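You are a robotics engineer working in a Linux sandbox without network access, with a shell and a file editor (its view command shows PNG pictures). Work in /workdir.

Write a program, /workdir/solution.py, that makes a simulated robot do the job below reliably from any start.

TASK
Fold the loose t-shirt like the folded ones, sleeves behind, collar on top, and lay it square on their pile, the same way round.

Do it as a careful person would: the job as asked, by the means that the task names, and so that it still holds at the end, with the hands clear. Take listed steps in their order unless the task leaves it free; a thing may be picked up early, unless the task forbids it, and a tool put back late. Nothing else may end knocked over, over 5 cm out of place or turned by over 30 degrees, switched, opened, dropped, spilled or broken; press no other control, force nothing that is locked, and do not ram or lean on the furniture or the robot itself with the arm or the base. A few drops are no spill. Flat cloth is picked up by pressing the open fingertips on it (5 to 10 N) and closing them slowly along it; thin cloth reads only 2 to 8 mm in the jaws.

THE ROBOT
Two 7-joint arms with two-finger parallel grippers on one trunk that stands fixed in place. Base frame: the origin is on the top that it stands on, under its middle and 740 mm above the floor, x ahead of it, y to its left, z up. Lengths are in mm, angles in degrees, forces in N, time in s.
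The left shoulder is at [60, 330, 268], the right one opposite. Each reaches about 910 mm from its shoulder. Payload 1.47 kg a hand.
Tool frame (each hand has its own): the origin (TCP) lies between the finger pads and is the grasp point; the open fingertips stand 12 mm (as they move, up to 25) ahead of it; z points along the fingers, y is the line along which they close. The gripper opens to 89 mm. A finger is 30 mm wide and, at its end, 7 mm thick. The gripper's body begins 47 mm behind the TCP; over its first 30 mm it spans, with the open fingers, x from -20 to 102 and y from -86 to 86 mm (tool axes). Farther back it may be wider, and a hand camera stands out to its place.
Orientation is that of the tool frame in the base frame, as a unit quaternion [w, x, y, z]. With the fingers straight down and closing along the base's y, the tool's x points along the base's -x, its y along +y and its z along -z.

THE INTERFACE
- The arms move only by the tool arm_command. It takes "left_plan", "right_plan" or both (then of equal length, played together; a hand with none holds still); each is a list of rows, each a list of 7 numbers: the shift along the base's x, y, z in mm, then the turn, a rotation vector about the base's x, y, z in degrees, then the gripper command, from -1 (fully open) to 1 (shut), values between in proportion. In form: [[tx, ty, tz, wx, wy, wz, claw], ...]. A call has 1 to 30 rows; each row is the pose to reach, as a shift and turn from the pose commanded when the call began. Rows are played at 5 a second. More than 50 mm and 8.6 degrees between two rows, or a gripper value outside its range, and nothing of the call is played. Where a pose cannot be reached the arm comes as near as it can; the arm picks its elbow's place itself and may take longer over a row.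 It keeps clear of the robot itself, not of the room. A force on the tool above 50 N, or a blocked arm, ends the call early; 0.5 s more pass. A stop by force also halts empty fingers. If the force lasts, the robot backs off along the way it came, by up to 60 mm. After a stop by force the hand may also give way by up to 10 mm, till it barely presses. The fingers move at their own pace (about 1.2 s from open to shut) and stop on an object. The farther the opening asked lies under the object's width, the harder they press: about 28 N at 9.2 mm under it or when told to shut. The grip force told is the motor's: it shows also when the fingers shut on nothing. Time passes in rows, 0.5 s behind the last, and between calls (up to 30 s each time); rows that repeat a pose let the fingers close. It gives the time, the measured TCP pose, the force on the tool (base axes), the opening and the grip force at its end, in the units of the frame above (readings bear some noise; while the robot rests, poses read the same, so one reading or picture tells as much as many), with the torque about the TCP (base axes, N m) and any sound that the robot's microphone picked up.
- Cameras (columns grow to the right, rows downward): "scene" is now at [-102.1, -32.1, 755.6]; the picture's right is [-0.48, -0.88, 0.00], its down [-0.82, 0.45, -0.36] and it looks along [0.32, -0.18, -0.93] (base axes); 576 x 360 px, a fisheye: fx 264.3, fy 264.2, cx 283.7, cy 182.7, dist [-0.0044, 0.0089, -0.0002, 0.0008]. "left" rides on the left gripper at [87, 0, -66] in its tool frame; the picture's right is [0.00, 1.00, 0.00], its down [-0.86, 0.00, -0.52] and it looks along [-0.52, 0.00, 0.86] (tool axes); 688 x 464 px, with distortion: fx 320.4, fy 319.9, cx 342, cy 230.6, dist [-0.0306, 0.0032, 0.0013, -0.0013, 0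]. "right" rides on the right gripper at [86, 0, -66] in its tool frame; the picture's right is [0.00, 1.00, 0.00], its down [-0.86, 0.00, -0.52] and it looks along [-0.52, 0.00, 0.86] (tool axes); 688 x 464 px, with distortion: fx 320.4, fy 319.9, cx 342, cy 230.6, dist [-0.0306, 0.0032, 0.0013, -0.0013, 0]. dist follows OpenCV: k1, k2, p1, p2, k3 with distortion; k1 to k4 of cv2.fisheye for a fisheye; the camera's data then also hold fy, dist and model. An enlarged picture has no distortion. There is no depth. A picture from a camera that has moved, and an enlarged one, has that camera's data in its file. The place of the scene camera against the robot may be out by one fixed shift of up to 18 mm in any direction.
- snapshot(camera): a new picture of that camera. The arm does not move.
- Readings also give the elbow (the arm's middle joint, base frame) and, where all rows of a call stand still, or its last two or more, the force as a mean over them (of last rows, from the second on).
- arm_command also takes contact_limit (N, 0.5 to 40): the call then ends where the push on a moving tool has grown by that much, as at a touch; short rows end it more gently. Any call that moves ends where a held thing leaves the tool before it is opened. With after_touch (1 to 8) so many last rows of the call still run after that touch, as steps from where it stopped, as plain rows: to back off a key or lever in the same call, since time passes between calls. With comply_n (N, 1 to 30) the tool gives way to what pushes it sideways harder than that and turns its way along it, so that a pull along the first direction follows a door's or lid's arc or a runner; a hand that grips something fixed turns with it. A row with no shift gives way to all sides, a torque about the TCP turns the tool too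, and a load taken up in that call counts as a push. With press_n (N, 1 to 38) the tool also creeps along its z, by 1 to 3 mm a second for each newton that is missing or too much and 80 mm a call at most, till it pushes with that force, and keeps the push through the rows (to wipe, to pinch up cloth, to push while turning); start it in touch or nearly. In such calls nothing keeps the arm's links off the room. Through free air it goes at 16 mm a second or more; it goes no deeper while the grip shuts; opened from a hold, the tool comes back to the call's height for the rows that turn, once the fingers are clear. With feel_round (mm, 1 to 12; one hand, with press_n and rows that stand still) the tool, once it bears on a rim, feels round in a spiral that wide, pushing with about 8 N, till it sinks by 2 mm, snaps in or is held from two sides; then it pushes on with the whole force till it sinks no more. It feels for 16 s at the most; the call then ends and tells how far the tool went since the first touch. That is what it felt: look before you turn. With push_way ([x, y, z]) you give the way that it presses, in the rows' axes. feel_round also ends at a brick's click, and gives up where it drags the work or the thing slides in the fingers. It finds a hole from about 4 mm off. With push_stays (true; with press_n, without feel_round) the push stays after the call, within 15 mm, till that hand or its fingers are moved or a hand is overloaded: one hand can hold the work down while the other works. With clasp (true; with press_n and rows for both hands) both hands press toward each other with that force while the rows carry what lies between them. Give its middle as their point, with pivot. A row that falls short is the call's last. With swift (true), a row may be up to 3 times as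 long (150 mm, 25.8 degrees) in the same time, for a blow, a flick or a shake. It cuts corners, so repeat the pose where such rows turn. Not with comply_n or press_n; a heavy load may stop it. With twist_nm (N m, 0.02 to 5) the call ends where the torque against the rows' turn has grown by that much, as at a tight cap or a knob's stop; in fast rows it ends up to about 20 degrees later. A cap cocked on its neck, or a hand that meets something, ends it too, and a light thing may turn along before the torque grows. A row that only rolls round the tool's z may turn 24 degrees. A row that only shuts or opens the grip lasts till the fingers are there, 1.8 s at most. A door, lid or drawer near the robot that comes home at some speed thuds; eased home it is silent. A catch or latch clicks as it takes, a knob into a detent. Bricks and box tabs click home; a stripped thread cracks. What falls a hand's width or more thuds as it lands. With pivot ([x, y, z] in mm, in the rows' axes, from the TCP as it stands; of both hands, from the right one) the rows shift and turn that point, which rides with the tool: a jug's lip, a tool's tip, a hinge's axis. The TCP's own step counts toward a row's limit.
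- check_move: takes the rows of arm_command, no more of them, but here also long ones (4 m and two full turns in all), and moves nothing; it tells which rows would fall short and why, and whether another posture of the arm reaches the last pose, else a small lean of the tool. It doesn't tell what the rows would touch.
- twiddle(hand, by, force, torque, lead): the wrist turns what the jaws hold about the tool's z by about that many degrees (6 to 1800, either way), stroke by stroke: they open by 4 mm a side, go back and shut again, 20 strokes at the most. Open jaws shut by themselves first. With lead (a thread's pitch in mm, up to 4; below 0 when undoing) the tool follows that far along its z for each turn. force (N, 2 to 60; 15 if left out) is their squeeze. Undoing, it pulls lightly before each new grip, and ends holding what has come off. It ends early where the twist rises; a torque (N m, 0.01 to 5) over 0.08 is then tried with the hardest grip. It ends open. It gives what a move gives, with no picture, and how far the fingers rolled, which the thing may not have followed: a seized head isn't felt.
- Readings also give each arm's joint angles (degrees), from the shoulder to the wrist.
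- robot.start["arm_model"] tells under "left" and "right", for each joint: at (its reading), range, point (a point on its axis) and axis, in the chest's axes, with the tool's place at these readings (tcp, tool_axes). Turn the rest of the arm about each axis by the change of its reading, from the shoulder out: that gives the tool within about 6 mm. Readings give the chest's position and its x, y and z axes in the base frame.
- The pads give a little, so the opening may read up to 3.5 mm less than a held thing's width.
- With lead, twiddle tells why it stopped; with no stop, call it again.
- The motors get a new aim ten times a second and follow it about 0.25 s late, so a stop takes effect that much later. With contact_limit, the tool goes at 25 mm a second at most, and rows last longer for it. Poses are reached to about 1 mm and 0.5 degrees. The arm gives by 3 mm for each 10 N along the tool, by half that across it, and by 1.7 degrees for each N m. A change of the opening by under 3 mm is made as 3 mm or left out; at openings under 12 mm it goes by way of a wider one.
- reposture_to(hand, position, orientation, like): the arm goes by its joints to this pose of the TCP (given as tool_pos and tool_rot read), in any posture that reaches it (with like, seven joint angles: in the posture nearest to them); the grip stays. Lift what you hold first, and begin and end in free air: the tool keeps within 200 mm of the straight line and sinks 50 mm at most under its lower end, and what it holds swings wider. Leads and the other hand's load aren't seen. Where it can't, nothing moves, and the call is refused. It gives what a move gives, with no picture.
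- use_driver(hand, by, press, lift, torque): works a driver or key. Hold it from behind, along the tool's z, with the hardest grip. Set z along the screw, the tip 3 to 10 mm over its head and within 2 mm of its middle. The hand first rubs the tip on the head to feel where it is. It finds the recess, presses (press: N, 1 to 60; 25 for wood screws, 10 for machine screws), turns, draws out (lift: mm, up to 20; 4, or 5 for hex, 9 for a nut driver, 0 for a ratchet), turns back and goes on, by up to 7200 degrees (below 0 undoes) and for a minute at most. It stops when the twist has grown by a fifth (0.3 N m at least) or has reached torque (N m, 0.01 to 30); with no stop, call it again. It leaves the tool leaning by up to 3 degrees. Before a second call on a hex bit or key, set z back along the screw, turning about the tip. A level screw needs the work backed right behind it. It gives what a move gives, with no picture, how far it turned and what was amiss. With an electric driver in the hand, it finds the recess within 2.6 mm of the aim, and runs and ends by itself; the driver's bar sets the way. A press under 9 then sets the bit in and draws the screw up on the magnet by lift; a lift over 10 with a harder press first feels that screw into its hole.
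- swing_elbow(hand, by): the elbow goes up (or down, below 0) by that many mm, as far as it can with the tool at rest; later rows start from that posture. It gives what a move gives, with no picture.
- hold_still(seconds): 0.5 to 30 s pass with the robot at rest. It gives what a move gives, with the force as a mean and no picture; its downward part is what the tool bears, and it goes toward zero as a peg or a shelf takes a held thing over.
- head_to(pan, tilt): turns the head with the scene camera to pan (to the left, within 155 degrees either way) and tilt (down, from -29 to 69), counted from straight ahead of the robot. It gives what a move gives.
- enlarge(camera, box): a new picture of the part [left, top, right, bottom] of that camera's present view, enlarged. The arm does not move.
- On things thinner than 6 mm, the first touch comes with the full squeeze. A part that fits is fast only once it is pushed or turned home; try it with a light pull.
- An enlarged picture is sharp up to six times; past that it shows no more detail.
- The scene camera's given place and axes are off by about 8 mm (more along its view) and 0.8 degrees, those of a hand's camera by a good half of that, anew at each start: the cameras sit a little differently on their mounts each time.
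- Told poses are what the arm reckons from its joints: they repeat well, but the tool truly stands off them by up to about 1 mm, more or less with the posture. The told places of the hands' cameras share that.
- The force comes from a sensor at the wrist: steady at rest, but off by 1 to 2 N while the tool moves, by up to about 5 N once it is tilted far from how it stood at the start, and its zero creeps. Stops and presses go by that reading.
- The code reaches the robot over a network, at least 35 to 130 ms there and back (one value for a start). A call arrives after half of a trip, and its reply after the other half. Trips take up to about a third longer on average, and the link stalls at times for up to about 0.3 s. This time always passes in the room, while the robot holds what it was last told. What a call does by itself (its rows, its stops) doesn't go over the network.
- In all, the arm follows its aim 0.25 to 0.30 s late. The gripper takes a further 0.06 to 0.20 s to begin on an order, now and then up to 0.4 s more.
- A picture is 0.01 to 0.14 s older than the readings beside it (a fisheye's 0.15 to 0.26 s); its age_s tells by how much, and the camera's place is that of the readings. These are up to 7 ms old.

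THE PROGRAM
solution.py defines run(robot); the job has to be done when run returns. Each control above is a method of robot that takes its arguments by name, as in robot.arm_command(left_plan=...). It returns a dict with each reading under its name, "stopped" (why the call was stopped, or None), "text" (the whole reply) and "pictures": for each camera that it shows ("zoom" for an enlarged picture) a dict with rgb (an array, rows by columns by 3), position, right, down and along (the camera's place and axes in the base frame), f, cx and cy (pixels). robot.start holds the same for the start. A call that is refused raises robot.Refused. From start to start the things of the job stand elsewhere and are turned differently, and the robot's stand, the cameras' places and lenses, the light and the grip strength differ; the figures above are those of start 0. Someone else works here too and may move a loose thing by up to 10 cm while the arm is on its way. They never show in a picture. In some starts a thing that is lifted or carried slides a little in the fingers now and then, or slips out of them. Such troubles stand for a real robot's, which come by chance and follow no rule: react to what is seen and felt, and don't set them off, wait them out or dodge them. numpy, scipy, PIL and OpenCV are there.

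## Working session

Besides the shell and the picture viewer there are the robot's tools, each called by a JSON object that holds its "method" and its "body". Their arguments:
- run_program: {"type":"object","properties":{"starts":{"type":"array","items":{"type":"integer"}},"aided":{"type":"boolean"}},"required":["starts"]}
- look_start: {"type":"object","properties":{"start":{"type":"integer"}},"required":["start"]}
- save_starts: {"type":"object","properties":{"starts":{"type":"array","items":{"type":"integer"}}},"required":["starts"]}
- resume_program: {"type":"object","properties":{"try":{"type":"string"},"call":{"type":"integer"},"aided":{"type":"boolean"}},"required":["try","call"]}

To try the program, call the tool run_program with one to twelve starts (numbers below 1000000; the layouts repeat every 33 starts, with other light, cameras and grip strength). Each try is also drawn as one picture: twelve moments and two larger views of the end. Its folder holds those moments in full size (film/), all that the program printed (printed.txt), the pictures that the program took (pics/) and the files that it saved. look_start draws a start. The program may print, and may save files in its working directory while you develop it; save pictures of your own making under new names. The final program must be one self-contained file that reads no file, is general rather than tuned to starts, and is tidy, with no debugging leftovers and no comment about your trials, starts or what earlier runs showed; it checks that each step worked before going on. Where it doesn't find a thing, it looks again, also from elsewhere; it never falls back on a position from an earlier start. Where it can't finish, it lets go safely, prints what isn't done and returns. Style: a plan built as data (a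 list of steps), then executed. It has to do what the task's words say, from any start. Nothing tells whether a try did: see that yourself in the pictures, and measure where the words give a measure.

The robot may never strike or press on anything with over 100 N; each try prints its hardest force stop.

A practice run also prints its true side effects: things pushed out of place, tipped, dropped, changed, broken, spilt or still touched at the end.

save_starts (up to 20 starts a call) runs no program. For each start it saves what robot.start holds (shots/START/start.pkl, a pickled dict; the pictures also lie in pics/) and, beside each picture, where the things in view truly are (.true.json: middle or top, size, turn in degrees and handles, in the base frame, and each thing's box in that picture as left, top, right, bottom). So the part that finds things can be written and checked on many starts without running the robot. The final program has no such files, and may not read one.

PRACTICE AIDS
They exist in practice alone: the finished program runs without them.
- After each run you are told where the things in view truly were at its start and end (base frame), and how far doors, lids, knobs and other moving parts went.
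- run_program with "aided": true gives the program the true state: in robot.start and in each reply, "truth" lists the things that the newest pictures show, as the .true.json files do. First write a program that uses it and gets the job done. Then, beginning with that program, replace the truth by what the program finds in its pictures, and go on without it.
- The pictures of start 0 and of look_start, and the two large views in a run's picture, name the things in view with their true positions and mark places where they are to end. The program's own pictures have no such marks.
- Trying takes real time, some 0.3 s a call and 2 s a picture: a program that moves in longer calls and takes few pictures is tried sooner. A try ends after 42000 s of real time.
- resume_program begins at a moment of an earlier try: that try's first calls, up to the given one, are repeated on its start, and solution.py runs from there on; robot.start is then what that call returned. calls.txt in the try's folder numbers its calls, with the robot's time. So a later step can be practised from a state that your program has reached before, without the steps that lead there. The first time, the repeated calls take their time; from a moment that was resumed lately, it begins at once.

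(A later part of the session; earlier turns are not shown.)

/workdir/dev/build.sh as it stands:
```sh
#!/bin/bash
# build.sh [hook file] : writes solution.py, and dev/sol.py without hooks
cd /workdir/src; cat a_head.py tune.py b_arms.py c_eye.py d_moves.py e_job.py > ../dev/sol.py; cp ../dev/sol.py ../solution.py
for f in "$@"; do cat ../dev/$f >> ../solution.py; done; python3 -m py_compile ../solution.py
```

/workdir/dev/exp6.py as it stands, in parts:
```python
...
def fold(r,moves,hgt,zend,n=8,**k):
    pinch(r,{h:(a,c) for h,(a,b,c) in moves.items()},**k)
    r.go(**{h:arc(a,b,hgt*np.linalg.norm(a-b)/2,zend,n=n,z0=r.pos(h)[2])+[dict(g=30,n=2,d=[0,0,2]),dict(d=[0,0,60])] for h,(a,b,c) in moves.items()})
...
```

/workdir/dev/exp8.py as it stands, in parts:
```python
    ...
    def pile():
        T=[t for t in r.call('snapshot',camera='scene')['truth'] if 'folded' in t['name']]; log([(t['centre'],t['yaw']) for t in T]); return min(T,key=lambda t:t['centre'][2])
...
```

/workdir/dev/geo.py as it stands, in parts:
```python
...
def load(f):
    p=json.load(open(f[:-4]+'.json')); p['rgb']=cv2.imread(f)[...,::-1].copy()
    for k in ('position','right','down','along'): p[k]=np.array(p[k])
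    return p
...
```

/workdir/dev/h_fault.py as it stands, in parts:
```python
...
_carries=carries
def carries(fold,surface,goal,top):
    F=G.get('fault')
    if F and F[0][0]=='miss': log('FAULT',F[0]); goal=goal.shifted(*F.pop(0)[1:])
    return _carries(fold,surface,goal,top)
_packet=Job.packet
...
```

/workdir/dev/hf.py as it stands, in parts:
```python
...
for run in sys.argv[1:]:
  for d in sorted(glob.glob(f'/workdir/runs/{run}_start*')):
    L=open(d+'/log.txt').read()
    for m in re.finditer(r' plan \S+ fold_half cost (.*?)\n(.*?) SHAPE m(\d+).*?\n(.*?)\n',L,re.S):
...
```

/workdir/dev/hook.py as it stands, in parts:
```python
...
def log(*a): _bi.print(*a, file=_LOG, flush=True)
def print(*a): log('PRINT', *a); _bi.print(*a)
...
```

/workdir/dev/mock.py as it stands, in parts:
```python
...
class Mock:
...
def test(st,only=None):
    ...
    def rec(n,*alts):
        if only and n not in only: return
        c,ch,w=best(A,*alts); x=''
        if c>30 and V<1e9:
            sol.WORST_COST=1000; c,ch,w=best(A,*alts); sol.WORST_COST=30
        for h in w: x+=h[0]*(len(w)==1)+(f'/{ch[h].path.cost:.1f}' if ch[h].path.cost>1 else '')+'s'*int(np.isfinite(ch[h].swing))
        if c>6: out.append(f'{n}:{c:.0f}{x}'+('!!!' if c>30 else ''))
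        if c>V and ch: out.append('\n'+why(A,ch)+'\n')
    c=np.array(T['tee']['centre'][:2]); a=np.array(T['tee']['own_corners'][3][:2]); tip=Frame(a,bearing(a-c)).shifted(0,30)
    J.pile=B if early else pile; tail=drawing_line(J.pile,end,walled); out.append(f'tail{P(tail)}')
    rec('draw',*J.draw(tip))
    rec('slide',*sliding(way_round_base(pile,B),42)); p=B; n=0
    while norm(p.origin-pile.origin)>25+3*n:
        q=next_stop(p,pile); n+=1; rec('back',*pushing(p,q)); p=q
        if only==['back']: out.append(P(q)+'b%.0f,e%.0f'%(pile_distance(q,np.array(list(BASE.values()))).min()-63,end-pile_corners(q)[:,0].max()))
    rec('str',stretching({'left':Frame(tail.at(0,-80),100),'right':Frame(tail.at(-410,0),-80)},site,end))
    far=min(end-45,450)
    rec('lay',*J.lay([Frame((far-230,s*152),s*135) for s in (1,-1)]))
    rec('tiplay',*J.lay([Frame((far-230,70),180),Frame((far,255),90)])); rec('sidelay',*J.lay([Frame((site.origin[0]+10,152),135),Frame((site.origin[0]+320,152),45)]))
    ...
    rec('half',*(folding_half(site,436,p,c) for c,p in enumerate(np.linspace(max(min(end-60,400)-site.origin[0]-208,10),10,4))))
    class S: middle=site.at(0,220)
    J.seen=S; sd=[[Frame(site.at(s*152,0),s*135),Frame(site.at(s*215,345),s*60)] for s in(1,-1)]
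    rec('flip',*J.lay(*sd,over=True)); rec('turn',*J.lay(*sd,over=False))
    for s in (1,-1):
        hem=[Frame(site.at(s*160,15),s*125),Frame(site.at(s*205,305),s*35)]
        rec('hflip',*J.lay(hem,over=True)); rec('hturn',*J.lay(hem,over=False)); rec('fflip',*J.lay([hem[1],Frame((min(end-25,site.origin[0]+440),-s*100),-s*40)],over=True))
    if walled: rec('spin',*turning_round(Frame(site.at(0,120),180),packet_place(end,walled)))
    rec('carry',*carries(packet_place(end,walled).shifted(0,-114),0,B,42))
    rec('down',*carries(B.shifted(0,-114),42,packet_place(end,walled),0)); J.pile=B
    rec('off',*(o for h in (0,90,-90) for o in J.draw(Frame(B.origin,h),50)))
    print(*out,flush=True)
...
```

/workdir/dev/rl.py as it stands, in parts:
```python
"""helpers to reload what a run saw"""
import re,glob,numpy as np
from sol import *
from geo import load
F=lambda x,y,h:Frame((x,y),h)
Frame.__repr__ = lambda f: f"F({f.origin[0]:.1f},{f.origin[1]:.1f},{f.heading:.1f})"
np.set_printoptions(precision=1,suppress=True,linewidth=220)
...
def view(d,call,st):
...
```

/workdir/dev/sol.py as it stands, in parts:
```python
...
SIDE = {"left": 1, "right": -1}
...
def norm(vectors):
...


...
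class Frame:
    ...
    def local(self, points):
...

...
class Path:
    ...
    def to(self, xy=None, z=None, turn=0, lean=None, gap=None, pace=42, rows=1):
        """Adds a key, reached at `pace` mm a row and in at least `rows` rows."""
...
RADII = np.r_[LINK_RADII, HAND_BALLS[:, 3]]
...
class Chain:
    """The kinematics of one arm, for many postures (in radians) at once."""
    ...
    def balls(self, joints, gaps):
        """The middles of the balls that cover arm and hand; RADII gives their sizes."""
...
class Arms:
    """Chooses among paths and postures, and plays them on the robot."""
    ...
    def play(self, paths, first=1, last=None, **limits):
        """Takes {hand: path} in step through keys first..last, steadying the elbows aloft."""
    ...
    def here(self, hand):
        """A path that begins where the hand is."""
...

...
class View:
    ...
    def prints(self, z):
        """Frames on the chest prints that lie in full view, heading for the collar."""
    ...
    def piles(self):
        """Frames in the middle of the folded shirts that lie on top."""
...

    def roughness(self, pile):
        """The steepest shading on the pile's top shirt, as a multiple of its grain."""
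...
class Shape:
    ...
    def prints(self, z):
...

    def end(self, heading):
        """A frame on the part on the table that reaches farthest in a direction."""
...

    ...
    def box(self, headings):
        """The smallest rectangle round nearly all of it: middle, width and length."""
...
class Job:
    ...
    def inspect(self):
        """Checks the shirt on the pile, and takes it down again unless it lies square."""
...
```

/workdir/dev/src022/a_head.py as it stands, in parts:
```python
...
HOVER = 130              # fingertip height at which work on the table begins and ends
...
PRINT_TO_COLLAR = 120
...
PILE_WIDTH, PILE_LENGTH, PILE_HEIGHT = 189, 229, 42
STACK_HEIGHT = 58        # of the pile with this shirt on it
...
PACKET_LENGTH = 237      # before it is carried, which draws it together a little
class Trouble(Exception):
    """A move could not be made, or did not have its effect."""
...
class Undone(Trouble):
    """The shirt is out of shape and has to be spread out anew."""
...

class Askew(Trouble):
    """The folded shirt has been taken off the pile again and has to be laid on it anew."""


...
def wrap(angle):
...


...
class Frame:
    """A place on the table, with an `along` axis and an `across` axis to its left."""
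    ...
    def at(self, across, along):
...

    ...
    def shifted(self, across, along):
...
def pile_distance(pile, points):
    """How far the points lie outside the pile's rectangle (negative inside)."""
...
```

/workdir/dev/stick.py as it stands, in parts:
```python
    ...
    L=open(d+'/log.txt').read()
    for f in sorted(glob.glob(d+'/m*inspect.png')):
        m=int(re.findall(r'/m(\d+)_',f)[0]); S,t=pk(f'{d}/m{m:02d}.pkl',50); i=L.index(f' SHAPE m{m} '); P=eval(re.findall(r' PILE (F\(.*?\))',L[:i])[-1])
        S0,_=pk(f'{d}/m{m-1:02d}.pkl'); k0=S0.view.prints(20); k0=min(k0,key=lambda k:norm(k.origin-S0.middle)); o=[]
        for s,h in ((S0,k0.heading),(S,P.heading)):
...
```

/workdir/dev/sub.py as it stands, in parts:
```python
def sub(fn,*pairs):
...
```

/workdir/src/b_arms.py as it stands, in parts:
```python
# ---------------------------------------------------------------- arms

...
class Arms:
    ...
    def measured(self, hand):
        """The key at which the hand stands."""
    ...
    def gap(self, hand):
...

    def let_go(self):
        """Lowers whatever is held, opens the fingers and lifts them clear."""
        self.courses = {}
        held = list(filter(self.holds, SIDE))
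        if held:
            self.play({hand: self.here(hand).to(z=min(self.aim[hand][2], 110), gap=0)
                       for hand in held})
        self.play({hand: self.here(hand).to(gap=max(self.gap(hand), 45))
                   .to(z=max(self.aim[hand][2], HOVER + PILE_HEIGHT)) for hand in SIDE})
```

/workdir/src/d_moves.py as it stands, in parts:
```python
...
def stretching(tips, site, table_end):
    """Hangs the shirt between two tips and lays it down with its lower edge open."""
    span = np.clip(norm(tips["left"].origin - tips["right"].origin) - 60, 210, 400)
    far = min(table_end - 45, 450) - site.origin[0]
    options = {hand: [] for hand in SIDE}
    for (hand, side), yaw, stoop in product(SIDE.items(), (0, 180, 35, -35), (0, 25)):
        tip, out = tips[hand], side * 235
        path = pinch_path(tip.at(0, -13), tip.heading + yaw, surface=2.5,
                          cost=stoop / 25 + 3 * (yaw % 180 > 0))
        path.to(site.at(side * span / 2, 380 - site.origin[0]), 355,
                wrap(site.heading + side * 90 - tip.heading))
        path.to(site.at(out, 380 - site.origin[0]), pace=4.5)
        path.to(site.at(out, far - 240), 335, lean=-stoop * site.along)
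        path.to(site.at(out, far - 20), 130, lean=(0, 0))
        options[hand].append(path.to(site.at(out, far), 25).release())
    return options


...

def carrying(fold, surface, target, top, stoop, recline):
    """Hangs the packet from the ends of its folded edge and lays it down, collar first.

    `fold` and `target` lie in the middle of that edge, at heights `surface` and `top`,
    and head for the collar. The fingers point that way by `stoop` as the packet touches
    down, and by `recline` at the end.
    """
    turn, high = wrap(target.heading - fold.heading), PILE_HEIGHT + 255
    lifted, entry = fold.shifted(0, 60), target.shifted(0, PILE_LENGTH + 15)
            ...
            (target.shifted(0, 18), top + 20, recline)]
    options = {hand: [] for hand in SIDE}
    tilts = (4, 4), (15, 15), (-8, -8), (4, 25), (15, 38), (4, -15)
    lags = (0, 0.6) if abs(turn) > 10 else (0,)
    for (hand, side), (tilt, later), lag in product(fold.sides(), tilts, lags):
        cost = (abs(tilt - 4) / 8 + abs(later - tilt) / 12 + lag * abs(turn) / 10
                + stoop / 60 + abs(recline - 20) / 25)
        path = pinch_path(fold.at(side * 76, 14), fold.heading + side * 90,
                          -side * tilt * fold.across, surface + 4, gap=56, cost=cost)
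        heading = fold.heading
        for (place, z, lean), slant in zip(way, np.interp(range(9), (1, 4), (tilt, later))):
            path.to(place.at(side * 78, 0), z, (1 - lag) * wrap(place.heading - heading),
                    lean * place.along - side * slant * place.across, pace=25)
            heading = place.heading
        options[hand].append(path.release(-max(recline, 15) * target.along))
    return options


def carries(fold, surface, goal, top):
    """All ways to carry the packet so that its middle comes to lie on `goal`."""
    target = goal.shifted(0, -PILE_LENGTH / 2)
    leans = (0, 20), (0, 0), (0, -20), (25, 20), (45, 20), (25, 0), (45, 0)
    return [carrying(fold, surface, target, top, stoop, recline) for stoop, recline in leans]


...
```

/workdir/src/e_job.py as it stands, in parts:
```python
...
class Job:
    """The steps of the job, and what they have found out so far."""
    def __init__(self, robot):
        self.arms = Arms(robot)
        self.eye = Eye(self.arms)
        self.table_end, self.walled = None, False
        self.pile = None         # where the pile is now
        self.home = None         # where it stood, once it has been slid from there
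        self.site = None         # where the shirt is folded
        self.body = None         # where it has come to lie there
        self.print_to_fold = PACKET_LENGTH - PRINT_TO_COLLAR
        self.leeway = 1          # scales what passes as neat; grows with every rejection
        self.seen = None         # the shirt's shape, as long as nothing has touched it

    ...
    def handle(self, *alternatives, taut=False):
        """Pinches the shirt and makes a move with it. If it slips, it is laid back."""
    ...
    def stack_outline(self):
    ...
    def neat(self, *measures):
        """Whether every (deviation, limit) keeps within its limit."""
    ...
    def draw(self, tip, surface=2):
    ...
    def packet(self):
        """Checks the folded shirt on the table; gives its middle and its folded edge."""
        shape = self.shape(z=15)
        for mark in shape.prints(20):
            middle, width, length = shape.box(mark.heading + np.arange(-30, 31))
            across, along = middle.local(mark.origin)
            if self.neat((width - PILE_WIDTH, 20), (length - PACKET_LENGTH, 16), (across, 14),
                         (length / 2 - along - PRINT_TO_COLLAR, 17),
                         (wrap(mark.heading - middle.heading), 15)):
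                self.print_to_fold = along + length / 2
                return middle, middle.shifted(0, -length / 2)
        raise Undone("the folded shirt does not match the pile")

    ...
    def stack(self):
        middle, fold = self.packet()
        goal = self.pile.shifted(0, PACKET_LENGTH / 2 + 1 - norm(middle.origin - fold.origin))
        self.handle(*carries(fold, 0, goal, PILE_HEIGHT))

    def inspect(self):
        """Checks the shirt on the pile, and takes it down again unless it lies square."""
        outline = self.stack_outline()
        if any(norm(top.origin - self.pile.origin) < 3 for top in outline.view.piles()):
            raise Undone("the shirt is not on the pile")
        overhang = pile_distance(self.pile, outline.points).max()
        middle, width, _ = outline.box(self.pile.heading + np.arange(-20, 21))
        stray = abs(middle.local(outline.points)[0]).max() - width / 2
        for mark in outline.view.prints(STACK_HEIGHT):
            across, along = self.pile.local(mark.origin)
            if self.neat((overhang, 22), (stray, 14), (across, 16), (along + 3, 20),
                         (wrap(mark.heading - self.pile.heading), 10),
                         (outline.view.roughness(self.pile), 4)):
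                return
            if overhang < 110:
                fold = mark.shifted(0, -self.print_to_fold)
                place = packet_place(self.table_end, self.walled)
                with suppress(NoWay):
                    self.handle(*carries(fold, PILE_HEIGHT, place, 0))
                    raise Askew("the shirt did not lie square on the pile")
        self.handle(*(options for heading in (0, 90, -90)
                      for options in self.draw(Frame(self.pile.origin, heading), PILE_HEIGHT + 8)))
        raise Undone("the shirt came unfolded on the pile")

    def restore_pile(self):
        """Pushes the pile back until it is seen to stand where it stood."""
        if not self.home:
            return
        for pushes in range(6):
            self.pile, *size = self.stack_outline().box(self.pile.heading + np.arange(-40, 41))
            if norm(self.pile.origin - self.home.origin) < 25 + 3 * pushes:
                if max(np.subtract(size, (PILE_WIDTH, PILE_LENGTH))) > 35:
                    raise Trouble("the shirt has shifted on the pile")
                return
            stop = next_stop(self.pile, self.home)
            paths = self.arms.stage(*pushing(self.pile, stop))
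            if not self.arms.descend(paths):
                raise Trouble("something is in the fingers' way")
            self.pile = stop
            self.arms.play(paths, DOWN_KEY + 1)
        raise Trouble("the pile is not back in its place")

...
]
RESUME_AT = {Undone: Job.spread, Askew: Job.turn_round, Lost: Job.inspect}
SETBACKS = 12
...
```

View /workdir/view/a.png

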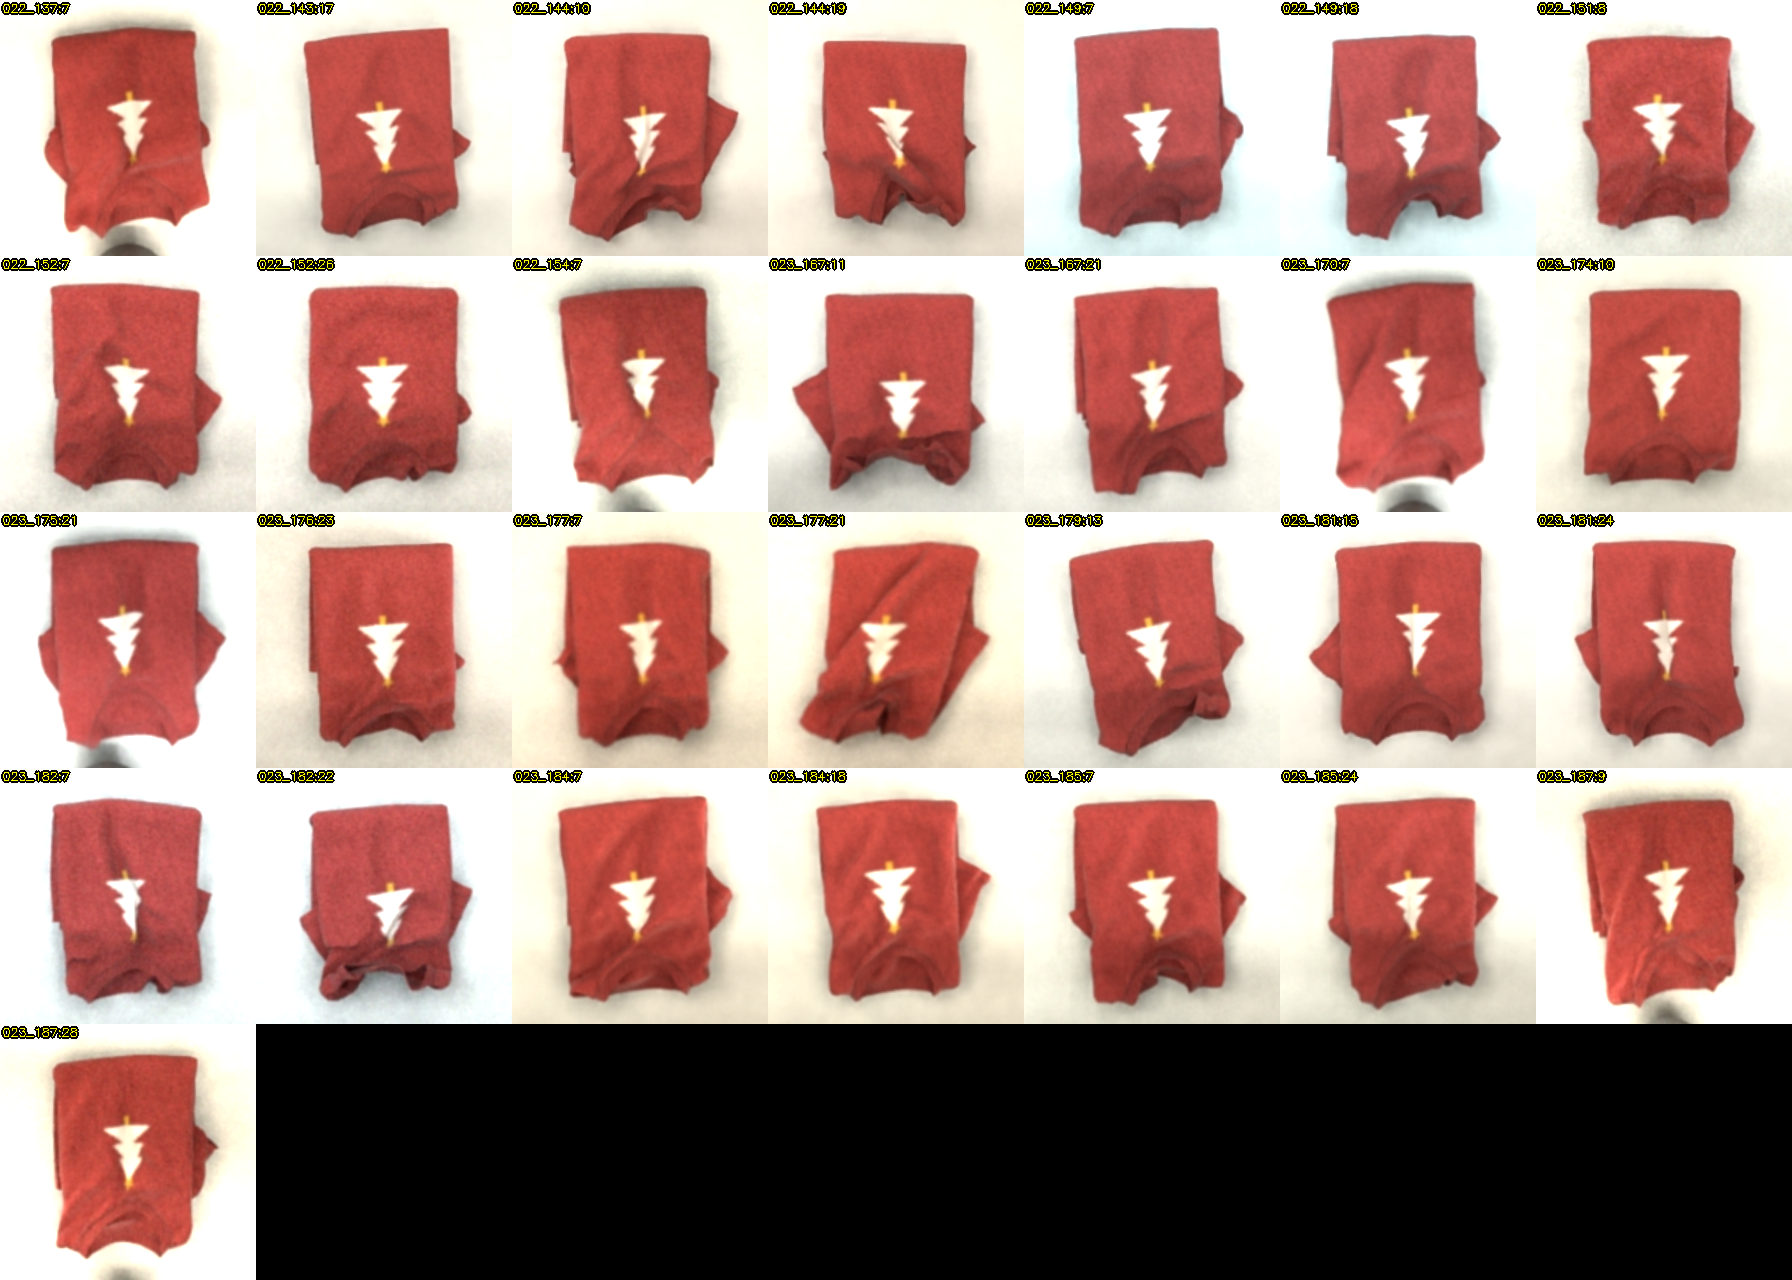

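```bash
cd /workdir/dev; cat > t.py <<'E'
import sys; from rl import *
R=[]
for run in ('019','020','021','022','023'):
  for d in sorted(glob.glob(f'/workdir/runs/{run}_start*')):
    L=open(d+'/log.txt').read()
    for f in sorted(glob.glob(d+'/m*inspect.png')):
        m=int(re.findall(r'/m(\d+)_',f)[0]); S,t=pk(f'{d}/m{m:02d}.pkl',50); i=L.index(f' SHAPE m{m} '); P=eval(re.findall(r' PILE (F\(.*?\))',L[:i])[-1])
        S0,_=pk(f'{d}/m{m-1:02d}.pkl'); k0=S0.prints(20); k=S.view.prints(58)
        if not k0 or not k: continue
        B,w,l=S0.box(k0[0].heading+np.arange(-30,31)); a0,b0=B.local(k0[0].origin)
        a,b=P.local(np.array(t['corners'])[:,:2]); na,nb=P.local(np.array(t['neck'][:2])); o=np.argsort(b); fa,fb=a[o[:2]].mean(),b[o[:2]].mean()
        ka,kb=P.local(k[0].origin)
        R.append([w,l,l/2+b0+120,a0,nb-fb,kb-fb,na-fa,ka-fa,fa,fb,nb,np.ptp(a),np.sign(P.origin[1])]); print(d[14:].replace('start',''),np.round(R[-1]).astype(int))
R=np.array(R); print(np.corrcoef(R.T)[:4,4:8].round(2).tolist()); print(R.mean(0),R.std(0)); print(np.linalg.lstsq(np.c_[R[:,1:3]-237,R[:,0]*0+1],R[:,4],rcond=None)[0].round(2).tolist())
E
python3 t.py
```

```text
020_2 [ 184  226  231   -1  212   96    3   -4    5 -110  102  189    1]
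021_102 [ 185  230  231    1  223  101    7    2    2 -115  108  194    1]
021_104 [ 174  242  233    1  234  108   -5   -3    5 -117  117  188   -1]
021_105 [ 179  246  254    0  236  125    8    3   -1 -116  120  186    1]
021_106 [ 190  229  227    4  217   97   11    4    1 -116  101  173   -1]
021_107 [ 181  223  229    0  224   99    1    0    3 -120  104  194   -1]
021_112 [ 176  226  227   -1  216  103   -6   -7    0 -113  103  186    1]
021_117 [ 175  211  218    2  212   88   10    3    5 -117   95  197    1]
021_120 [ 188  214  218   -9  209   87    5    0   -4 -114   95  191   -1]
021_122 [ 177  232  226    0  223  100    3   -2    1 -117  107  195   -1]
021_128 [ 185  237  240   -3  227  110  -14  -11    0 -110  116  186    1]
021_129 [ 178  224  231    2  218  102    6    7    0 -113  105  198    1]
021_99 [ 182  249  250   -1  232  120    4   -2   -1 -113  120  198    1]
022_137 [183 240 232   5 211 115   3   4   1 -90 121 182  -1]
022_137 [ 201  238  232    7  234  107    6    0    6 -123  111  214   -1]
022_143 [ 176  238  243   -3  226  112   -4   -5   -1 -107  119  204    1]
022_149 [ 183  231  244    2  226  111   -1   -1    4 -106  120  188    1]
022_152 [ 184  239  243   -2  237  113    6    0    6 -118  119  212    1]
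023_167 [ 183  236  244   -1  234  114    7   -1    3 -114  120  180    1]
023_170 [176 242 234   3 209 110   2   6   2 -85 124 181  -1]
023_170 [ 193  245  238    6  238  107    0    3    2 -124  114  202   -1]
023_174 [ 187  233  227    0  227   97   -2    8   26 -107  120  200    1]
023_174 [ 211  236  226   17  227   99    3   14   25 -111  116  199    1]
023_174 [ 208  235  225   25  225   95   -3    8   31 -107  117  199    1]
023_174 [ 209  236  227   24  224   96   -2    9   31 -108  116  199    1]
023_174 [ 209  236  226   25  223   95    0   10   31 -108  115  194    1]
023_174 [ 208  235  225   27  223   94    0   10   32 -108  115  194    1]
023_174 [ 208  235  225   29  223   95    1   11   32 -108  115  192    1]
023_174 [ 208  234  224   30  222   95    2   13   32 -109  114  191    1]
023_174 [ 208  234  223   32  221   93    4   15   32 -108  113  190    1]
023_174 [ 209  233  223   34  224   96    1   13   34 -110  114  193    1]
023_174 [ 209  235  225   33  223   96    2   13   33 -110  113  192    1]
023_174 [ 208  234  224   33  223   95    2   13   33 -110  114  191    1]
023_175 [ 196  242  234   -8  230  103    2   -6    1 -120  110  184   -1]
023_176 [ 177  236  244    1  229  113   -5   -3    2 -110  118  185    1]
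023_179 [ 179  241  245   -4  232  112    5   -6    4 -113  118  193    1]
023_181 [ 179  242  243    3  227  114   -4   -6   10 -116  111  189    1]
023_184 [ 184  236  231   -8  225   97    3   -3   -1 -111  114  210    1]
023_185 [ 178  241  242    4  235  116    7    3    5 -117  117  183    1]
023_187 [ 181  236  230   -1  228  101  -11   -6    5 -111  117  188   -1]
[[-0.01, -0.55, 0.02, 0.76], [0.65, 0.68, -0.21, -0.09], [0.61, 0.94, -0.06, -0.55], [-0.1, -0.46, -0.02, 0.85]]
[ 189.7  234.7  232.5    7.7  224.8  103.2    1.4    2.7   11.  -111.5  113.3  192.6    0.5] [12.9  7.5  8.8 13.2  7.4  9.1  5.1  6.9 13.5  7.1  6.9  8.5  0.9]
[0.44, 0.28, 227.04]
```

```bash
cd /workdir/dev; ls ../runs/023_start181 | grep -v '^m'; sed -n '99,108p' ../runs/023_start181/calls.txt | cut -c1-500; grep -A6 '#101 ' ../runs/023_start181/log.txt | cut -c1-60;  grep  '#10[4-7] ' ../runs/023_start181/log.txt | cut -c1-160
```

```text
calls.txt
film
film.png
log.txt
pics
printed.txt
solution.py
99 216.7 s arm_command
100 219.3 s arm_command
101 222.7 s arm_command
102 223.5 s arm_command
103 226.8 s arm_command
104 229.5 s reposture_to
105 232.7 s reposture_to
106 234.3 s arm_command
107 234.3 s snapshot
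108 235.4 s arm_command
  #101 arm_ r74 t222.7 l[494,84,26] F[0.2,-0.5,-0.4] g0.0 q[
PRINT Setback while trying to fold the shoulders to the hem:
  #102 arm_ r21 t223.5 r[506,-77,37] F[11.5,-1.2,9.2] g6.7 q
  #103 arm_ r70 t226.8 l[494,84,26] F[0.3,-0.8,-0.4] g44.7 q
PRINT Setback while letting go: a hand fell short of its aim
STEP fold the shoulders to the hem #103 t226.8 real2421
 plan shape look cost 1.7 l:pc0.0,swnan,k[248, 0, 446, 0, 19
  #104 repo r45 t229.5 r[340,-420,325] F[0.4,-0.1,-0.1] g44.7 q[46,-54,-39,131,-31,95,18] 
  #105 repo r40 t232.7 l[240,0,470] F[0.3,-0.6,-0.8] g44.7 q[150,-38,-43,98,-46,113,96] DQ8 
  #106 arm_ r1 t234.3 l[240,0,470] F[0.1,-0.7,-0.6] g88.8 q[150,-38,-43,97,-46,113,96] 
 SHAPE m7 #107 mid[372.1 -10. ] area51976 upFalse wholeTrue ([[232, -27, 13], [234, 13, 16], [374, 12, 26], [509, -123, 9]], [513.0, 9.0, -54.0], 0.37, 46.0)
```

```bash
cd /workdir/dev; cat > t.py <<'E'
import re,glob,pickle,collections
from rl import *
st=pickle.load(open('/workdir/shots/10/start.pkl','rb')); C={h[0]:Chain(h,st) for h in SIDE}
R=[]
for f in glob.glob('/workdir/runs/02[0-9]_start*/log.txt'):
    for l in open(f):
        if l.startswith('  #'):
            x=re.findall(r' ([lr])(\[[-\d,]*\]) F.*?g([\d.]+) q(\[.*?\])',l)
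            if len(x)==2: R.append((f[14:-8],l.split()[0],x[0][1],x[1][1],float(x[0][2]),float(x[1][2]),eval(x[0][3]),eval(x[1][3])))
a=C['l'].balls(np.radians([x[6] for x in R]),[x[4] for x in R]); b=C['r'].balls(np.radians([x[7] for x in R]),[x[5] for x in R])
g=norm(a[:,:,None]-b[:,None])-RADII[:,None]-RADII; seen=set()
for i in np.argsort(g.min((1,2))):
    k=(R[i][0],tuple(map(int,np.unravel_index(g[i].argmin(),g[i].shape))))
    if k not in seen and len(seen)<12 or R[i][0]=='023_start181' and R[i][1] in('#98','#101','#103'): seen.add(k); print('%.0f'%g[i].min(),k[1],*R[i][:4],*R[i][6:])
E
python3 t.py
```

```text
15 (22, 20) 023_start175 #83 [413,218,29] [295,120,32] [17, 6, 1, 150, 0, 25, 108] [32, 29, 32, 119, -24, 38, 80]
16 (20, 20) 022_start148 #216 [380,126,380] [380,-126,380] [116, -44, -52, 108, -34, 100, -24] [102, -33, -48, 109, -24, 94, -34]
23 (22, 20) 022_start142 #84 [382,217,28] [269,106,33] [20, 1, 0, 156, 0, 23, 109] [62, 21, 2, 125, -2, 34, 66]
26 (17, 3) 023_start175 #329 [188,-281,214] [215,-448,218] [103, 17, -26, 110, 15, 31, 167] [26, -84, -41, 157, -38, 102, 92]
27 (20, 22) 023_start176 #85 [229,-126,33] [334,-235,28] [105, 26, -35, 124, 26, 37, 51] [94, -43, -87, 160, -68, 47, 121]
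27 (22, 20) 023_start184 #133 [471,230,28] [362,101,26] [116, -58, -101, 133, -71, 62, 61] [53, 28, 2, 115, -1, 36, -34]
29 (22, 22) 021_start107 #149 [343,79,32] [332,-72,31] [70, 6, -27, 150, 16, 22, 114] [43, 5, 1, 152, 7, 20, 131]
29 (22, 22) 023_start175 #324 [368,86,30] [351,-67,30] [73, 10, -33, 146, 21, 25, 105] [78, 9, -34, 147, 20, 23, 122]
29 (22, 22) 022_start149 #112 [462,85,29] [463,-68,28] [35, 19, -4, 131, 10, 28, 112] [32, 20, 1, 128, 6, 29, 116]
29 (22, 22) 023_start170 #109 [483,104,28] [492,-51,29] [26, 20, 2, 128, 6, 29, 115] [31, 25, 1, 120, 6, 32, 113]
29 (22, 22) 021_start105 #102 [470,79,29] [469,-76,28] [36, 20, -5, 128, 11, 30, 111] [30, 21, 2, 128, 7, 29, 115]
29 (22, 22) 020_start4 #142 [360,72,31] [378,-78,32] [78, 10, -36, 146, 23, 24, 118] [36, 9, 2, 144, 8, 24, 114]
42 (22, 22) 023_start181 #101 [494,84,26] [506,-77,37] [29, 23, 0, 124, 7, 31, 114] [29, 23, 0, 122, 6, 31, 114]
47 (22, 22) 023_start181 #98 [472,80,28] [476,-74,29] [29, 21, 1, 128, 7, 29, 115] [29, 21, 1, 127, 6, 30, 114]
51 (22, 22) 023_start181 #103 [494,84,26] [510,-77,40] [29, 23, 0, 124, 7, 31, 114] [29, 23, -1, 123, 6, 30, 114]
```

```bash
cd /workdir/dev; cat > h_t.py <<'E'

def run(robot):
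    print(robot.start['text'][:900])
    A=Arms(robot); old=A.take
    def take(reply,aims,**k):
        print('AIMS',{h:np.round(a).tolist() for h,a in aims.items()}); print(reply['text'][:700]); old(reply,aims,**k)
    A.take=take
    try: A.play({hand: A.here(hand).to(gap=45).to(z=172) for hand in SIDE})
    except Trouble as t: print('T',t)
    print(robot.check_move(left_plan=[[0,0,100,0,0,0,0]],right_plan=[[0,0,100,0,0,0,0]])['text'][:900])
    for hand in SIDE:
        try: A.play({hand: A.here(hand).to(z=180)})
        except Trouble as t: print('T',t)
E
bash build.sh h_t.py
```

```text
(no output)
```

{"method": "resume_program", "body": {"try": "023_start181", "call": 102, "aided": true}}

```text
start 181: the program ran to its end; ended at 230 s after 4 calls; force stops 0; side effects: none; picture: runs/024_start181/film.png
truly, at the start (base frame, mm): embroidered red t-shirt middle [217.0, 62.0, 26.0], its own corners (two of the hem, then the upper outer ends) [[198.0, 63.0, 1.0], [248.0, 18.0, 1.0], [280.0, -9.0, 5.0], [132.0, 112.0, 1.0]], the middle of its top edge [252.0, -47.0, 1.0], 24% lying open; folded red t-shirt middle [321.0, 382.0, 31.0], turned 94.0 degrees; folded red t-shirt middle [320.0, 377.0, 10.0], turned 91.0 degrees
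truly, at the end (base frame, mm): embroidered red t-shirt middle [421.0, -10.0, 2.0], its own corners (two of the hem, then the upper outer ends) [[232.0, -27.0, 13.0], [234.0, 16.0, 18.0], [391.0, 46.0, 16.0], [499.0, -122.0, 13.0]], the middle of its top edge [517.0, 12.0, -59.0], 38% lying open; folded red t-shirt middle [321.0, 382.0, 31.0], turned 94.0 degrees; folded red t-shirt middle [320.0, 377.0, 10.0], turned 91.0 degrees
0, 0.0002], [0.0, 1.0, 0.0], [-0.0002, 0.0, 1.0]]
head pan, tilt: [-7.0, 59.4]
AIMS {'left': [494.0, 82.0, 172.0, 91.0, 0.0, -4.0, 45.0], 'right': [507.0, -75.0, 172.0, -90.0, 2.0, 4.0, 45.0]}
time: 226.8
left_tool_pos: [494.1, 83.3, 26.0]
left_tool_rot: [0.025, 0.702, 0.712, -0.024]
left_force: [0.3, -0.8, -0.4]
left_wrist_torque: [0.14, 0.03, -0.01]
left_finger_gap: 44.7
left_finger_force: 0.1
left_joint angles: [28.7, 23.3, 0.0, 123.9, 6.8, 30.8, 113.8]
left_elbow: [204.0, 250.9, 516.0]
right_tool_pos: [509.4, -77.0, 40.3]
right_tool_rot: [0.048, -0.706, 0.706, 0.011]
right_force: [0.4, -0.1, 0.1]
right_wrist_torque: [0.02, 0.04, 0.0]
right_finger_gap: 44.7
right_finger_force: 0.0
right_joint angles: [29.3, 22.7, -0.6, 122.8, 5.7, 29.7, 114.0]
right_elbow: [201.1, -250.8, 517.9]
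right hand out of reach, approached as far as the arm can: row 1 (row 1: the arm can't take that pos
T a hand fell short of its aim
every row is in reach
AIMS {'left': [494.0, 82.0, 180.0, 91.0, 0.0, -4.0, 45.0]}
time: 228.4
left_tool_pos: [493.5, 84.0, 205.1]
left_tool_rot: [0.025, 0.702, 0.712, -0.024]
left_force: [0.1, -0.8, -1.1]
left_wrist_torque: [0.11, 0.02, 0.01]
left_finger_gap: 44.7
left_finger_force: 0.1
left_joint angles: [29.1, 5.2, -0.9, 115.1, 4.2, 57.7, 116.8]
left_elbow: [129.0, 292.2, 555.2]
right_tool_pos: [509.4, -77.0, 40.3]
right_tool_rot: [0.047, -0.706, 0.706, 0.01]
right_force: [0.4, -0.1, -0.1]
right_wrist_torque: [0.03, 0.03, -0.01]
right_finger_gap: 44.7
right_finger_force: 0.1
right_joint angles: [29.3, 22.7, -0.6, 122.8, 5.7, 29.7, 114.0]
right_elbow: [201.1, -250.8, 517.9]
left joints allow a turn about the tool's z of: [290.0, -60.0]
chest position: [0.1, -0.0, 267.9]

AIMS {'right': [511.0, -75.0, 180.0, -90.0, 3.0, 5.0, 45.0]}
time: 230.0
left_tool_pos: [493.8, 83.6, 205.2]
left_tool_rot: [0.025, 0.702, 0.712, -0.024]
left_force: [0.1, -0.6, -0.6]
left_wrist_torque: [0.08, 0.0, 0.01]
left_finger_gap: 44.7
left_finger_force: 0.0
left_joint angles: [29.1, 5.3, -0.9, 115.0, 4.2, 57.7, 116.8]
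left_elbow: [130.1, 292.0, 554.8]
right_tool_pos: [496.1, -77.4, 191.0]
right_tool_rot: [0.048, -0.706, 0.706, 0.01]
right_force: [0.0, 0.0, -0.2]
right_wrist_torque: [0.0, 0.01, 0.0]
right_finger_gap: 44.7
right_finger_force: 0.0
right_joint angles: [30.4, 5.2, -1.3, 118.4, 3.4, 51.5, 117.1]
right_elbow: [129.1, -291.0, 554.9]
right joints allow a turn about the tool's z of: [60.0, -290.0]
chest position: [0.1, -0.0, 267.9]
ches
T a hand fell short of its aim
```

```bash
cd /workdir/dev; cat > h_t.py <<'E'

def run(robot):
    f=lambda t:print(*[l for l in t.split('\n') if len(l)>75 or 'tool_pos' in l],sep='\n')
    f(robot.start['text'])
    f(robot.check_move(right_plan=[[0,0,0,0,0,0,1]])['text'])
    f(robot.arm_command(right_plan=[[0,0,0,0,0,0,0]])['text'])
    f(robot.arm_command(right_plan=[[0,0,10,0,0,0,0]])['text'])
    f(robot.arm_command(right_plan=[[0,-10,0,0,0,0,0]])['text'])
E
bash build.sh h_t.py
```

```text
(no output)
```

{"method": "resume_program", "body": {"try": "023_start181", "call": 102, "aided": true}}

```text
start 181: the program ran to its end; ended at 228 s after 4 calls; force stops 0; side effects: tee is still touched; picture: runs/025_start181/film.png
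truly, at the start (base frame, mm): embroidered red t-shirt middle [217.0, 62.0, 26.0], its own corners (two of the hem, then the upper outer ends) [[198.0, 63.0, 1.0], [248.0, 18.0, 1.0], [280.0, -9.0, 5.0], [132.0, 112.0, 1.0]], the middle of its top edge [252.0, -47.0, 1.0], 24% lying open; folded red t-shirt middle [321.0, 382.0, 31.0], turned 94.0 degrees; folded red t-shirt middle [320.0, 377.0, 10.0], turned 91.0 degrees
truly, at the end (base frame, mm): embroidered red t-shirt middle [412.0, -13.0, 13.0], its own corners (two of the hem, then the upper outer ends) [[233.0, -26.0, 13.0], [235.0, 17.0, 18.0], [384.0, 59.0, 16.0], [461.0, -117.0, 12.0]], the middle of its top edge [543.0, -24.0, 19.0], 37% lying open; folded red t-shirt middle [320.0, 377.0, 10.0], turned 91.0 degrees; folded red t-shirt middle [321.0, 382.0, 31.0], turned 94.0 degrees
left_tool_pos: [494.1, 83.4, 26.1]
right_tool_pos: [506.3, -77.0, 36.7]

left_tool_pos: [494.1, 83.3, 26.1]
right_tool_pos: [509.6, -77.1, 40.7]
right hand out of reach, approached as far as the arm can: row 1 (row 1: the arm can't take that pose from this posture; short by 0.0 mm and 3.0 degrees)
left_tool_pos: [494.1, 83.4, 26.1]
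right_tool_pos: [495.8, -77.4, 36.4]
left_tool_pos: [494.1, 83.4, 26.1]
right_tool_pos: [495.6, -86.7, 36.9]
```

```bash
cd /workdir/dev; cp -r ../src src023; cat > t.py <<'E'
from sub import sub
sub('src/a_head.py',('class Askew(Trouble):','# ------',''))
sub('src/b_arms.py',
('    def let_go(self):',None,'''    def let_go(self):
        """Lowers whatever is held, opens the fingers and lifts them clear."""
        self.courses = {}
        held = list(filter(self.holds, SIDE))
        if held:
            with suppress(Trouble):
                self.play({hand: self.here(hand).to(z=min(self.aim[hand][2], 110), gap=0)
                           for hand in held})
        with suppress(Trouble):
            self.play({hand: self.here(hand).to(gap=max(self.gap(hand), 45)) for hand in SIDE})
        with suppress(Trouble):
            self.play({hand: self.here(hand).to(z=max(self.aim[hand][2], HOVER + PILE_HEIGHT))
                       for hand in SIDE})
        if any(self.gap(hand) < 30 or self.measured(hand)[2] < HOVER for hand in SIDE):
            raise Trouble("a hand has not come clear")


'''))
sub('src/d_moves.py',
('def carrying(','    options = {hand: [] for hand in SIDE}\n    tilts','''def carrying(fold, target, stoop, recline):
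    """Hangs the packet from the ends of its folded edge and lays it on the pile, collar first.

    `fold` and `target` lie in the middle of that edge and head for the collar. The fingers
    point that way by `stoop` as the packet touches down, and by `recline` at the end.
    """
    turn, top = wrap(target.heading - fold.heading), PILE_HEIGHT
    lifted, entry = fold.shifted(0, 60), target.shifted(0, PILE_LENGTH + 15)
    over = target.shifted(0, PILE_LENGTH / 2)
    way = [(lifted, 170, 0), (lifted, top + 255, 0)]
    way += [(Frame(lifted.origin + share * (over.origin - lifted.origin),
                   fold.heading + share * turn), top + 255, 0) for share in (1 / 3, 2 / 3, 1)]
    way += [(entry, top + 245, stoop), (entry, top + 215, stoop),
            (target.shifted(0, PILE_LENGTH - 60), top + 175, stoop),
            (target.shifted(0, 18), top + 20, recline)]
'''),
('fold.across, surface + 4, gap=56','fold.across, surface=4, gap=56'),
('def carries(fold, surface, goal, top):','def carries(fold, goal):'),
('carrying(fold, surface, target, top, stoop, recline) for','carrying(fold, target, stoop, recline) for'))
sub('src/e_job.py',
('        self.print_to_fold = PACKET_LENGTH - PRINT_TO_COLLAR\n',''),
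('''(length - PACKET_LENGTH, 16), (across, 14),
                         (length / 2 - along - PRINT_TO_COLLAR, 17),''','''(length - PACKET_LENGTH, 19), (across, 16),
                         (length / 2 - along - PRINT_TO_COLLAR, 20),'''),
('                self.print_to_fold = along + length / 2\n',''),
('carries(fold, 0, goal, PILE_HEIGHT)','carries(fold, goal)'),
('    def inspect(self):','    def restore_pile','''    def inspect(self):
        """Checks the shirt on the pile, and draws it off again unless it lies square."""
        outline = self.stack_outline()
        if any(norm(top.origin - self.pile.origin) < 3 for top in outline.view.piles()):
            raise Undone("the shirt is not on the pile")
        middle, width, _ = outline.box(self.pile.heading + np.arange(-20, 21))
        for mark in outline.prints(STACK_HEIGHT):
            across, along = self.pile.local(mark.origin)
            if self.neat((pile_distance(self.pile, outline.points).max(), 23),
                         (abs(middle.local(outline.points)[0]).max() - width / 2, 14),
                         (across, 16), (along + 3, 20),
                         (wrap(mark.heading - self.pile.heading), 10),
                         (outline.view.roughness(self.pile), 4)):
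                return
        for across, along in product((0, 50, -50), (-20, 50)):
            tips = [Frame(self.pile.at(across, along), heading) for heading in (0, 90, -90)]
            try:
                self.handle(*(way for tip in tips for way in self.draw(tip, PILE_HEIGHT + 8)))
                break
            except Trouble:
                self.arms.let_go()
        raise Undone("the shirt did not lie square on the pile")

'''),
('Askew: Job.turn_round, ',''))
sub('dev/mock.py',("shifted(0,-114),0,B,42))","shifted(0,-114),B))"),("    rec('down',","J.pile=B\n","    "))
sub('dev/h_fault.py',('def carries(fold,surface,goal,top)','def carries(fold,goal)'),('_carries(fold,surface,goal,top)','_carries(fold,goal)'))
E
python3 t.py; bash build.sh; python3 seq.py 023 225 8 182:7 177:7
```

```text
(no output)
```

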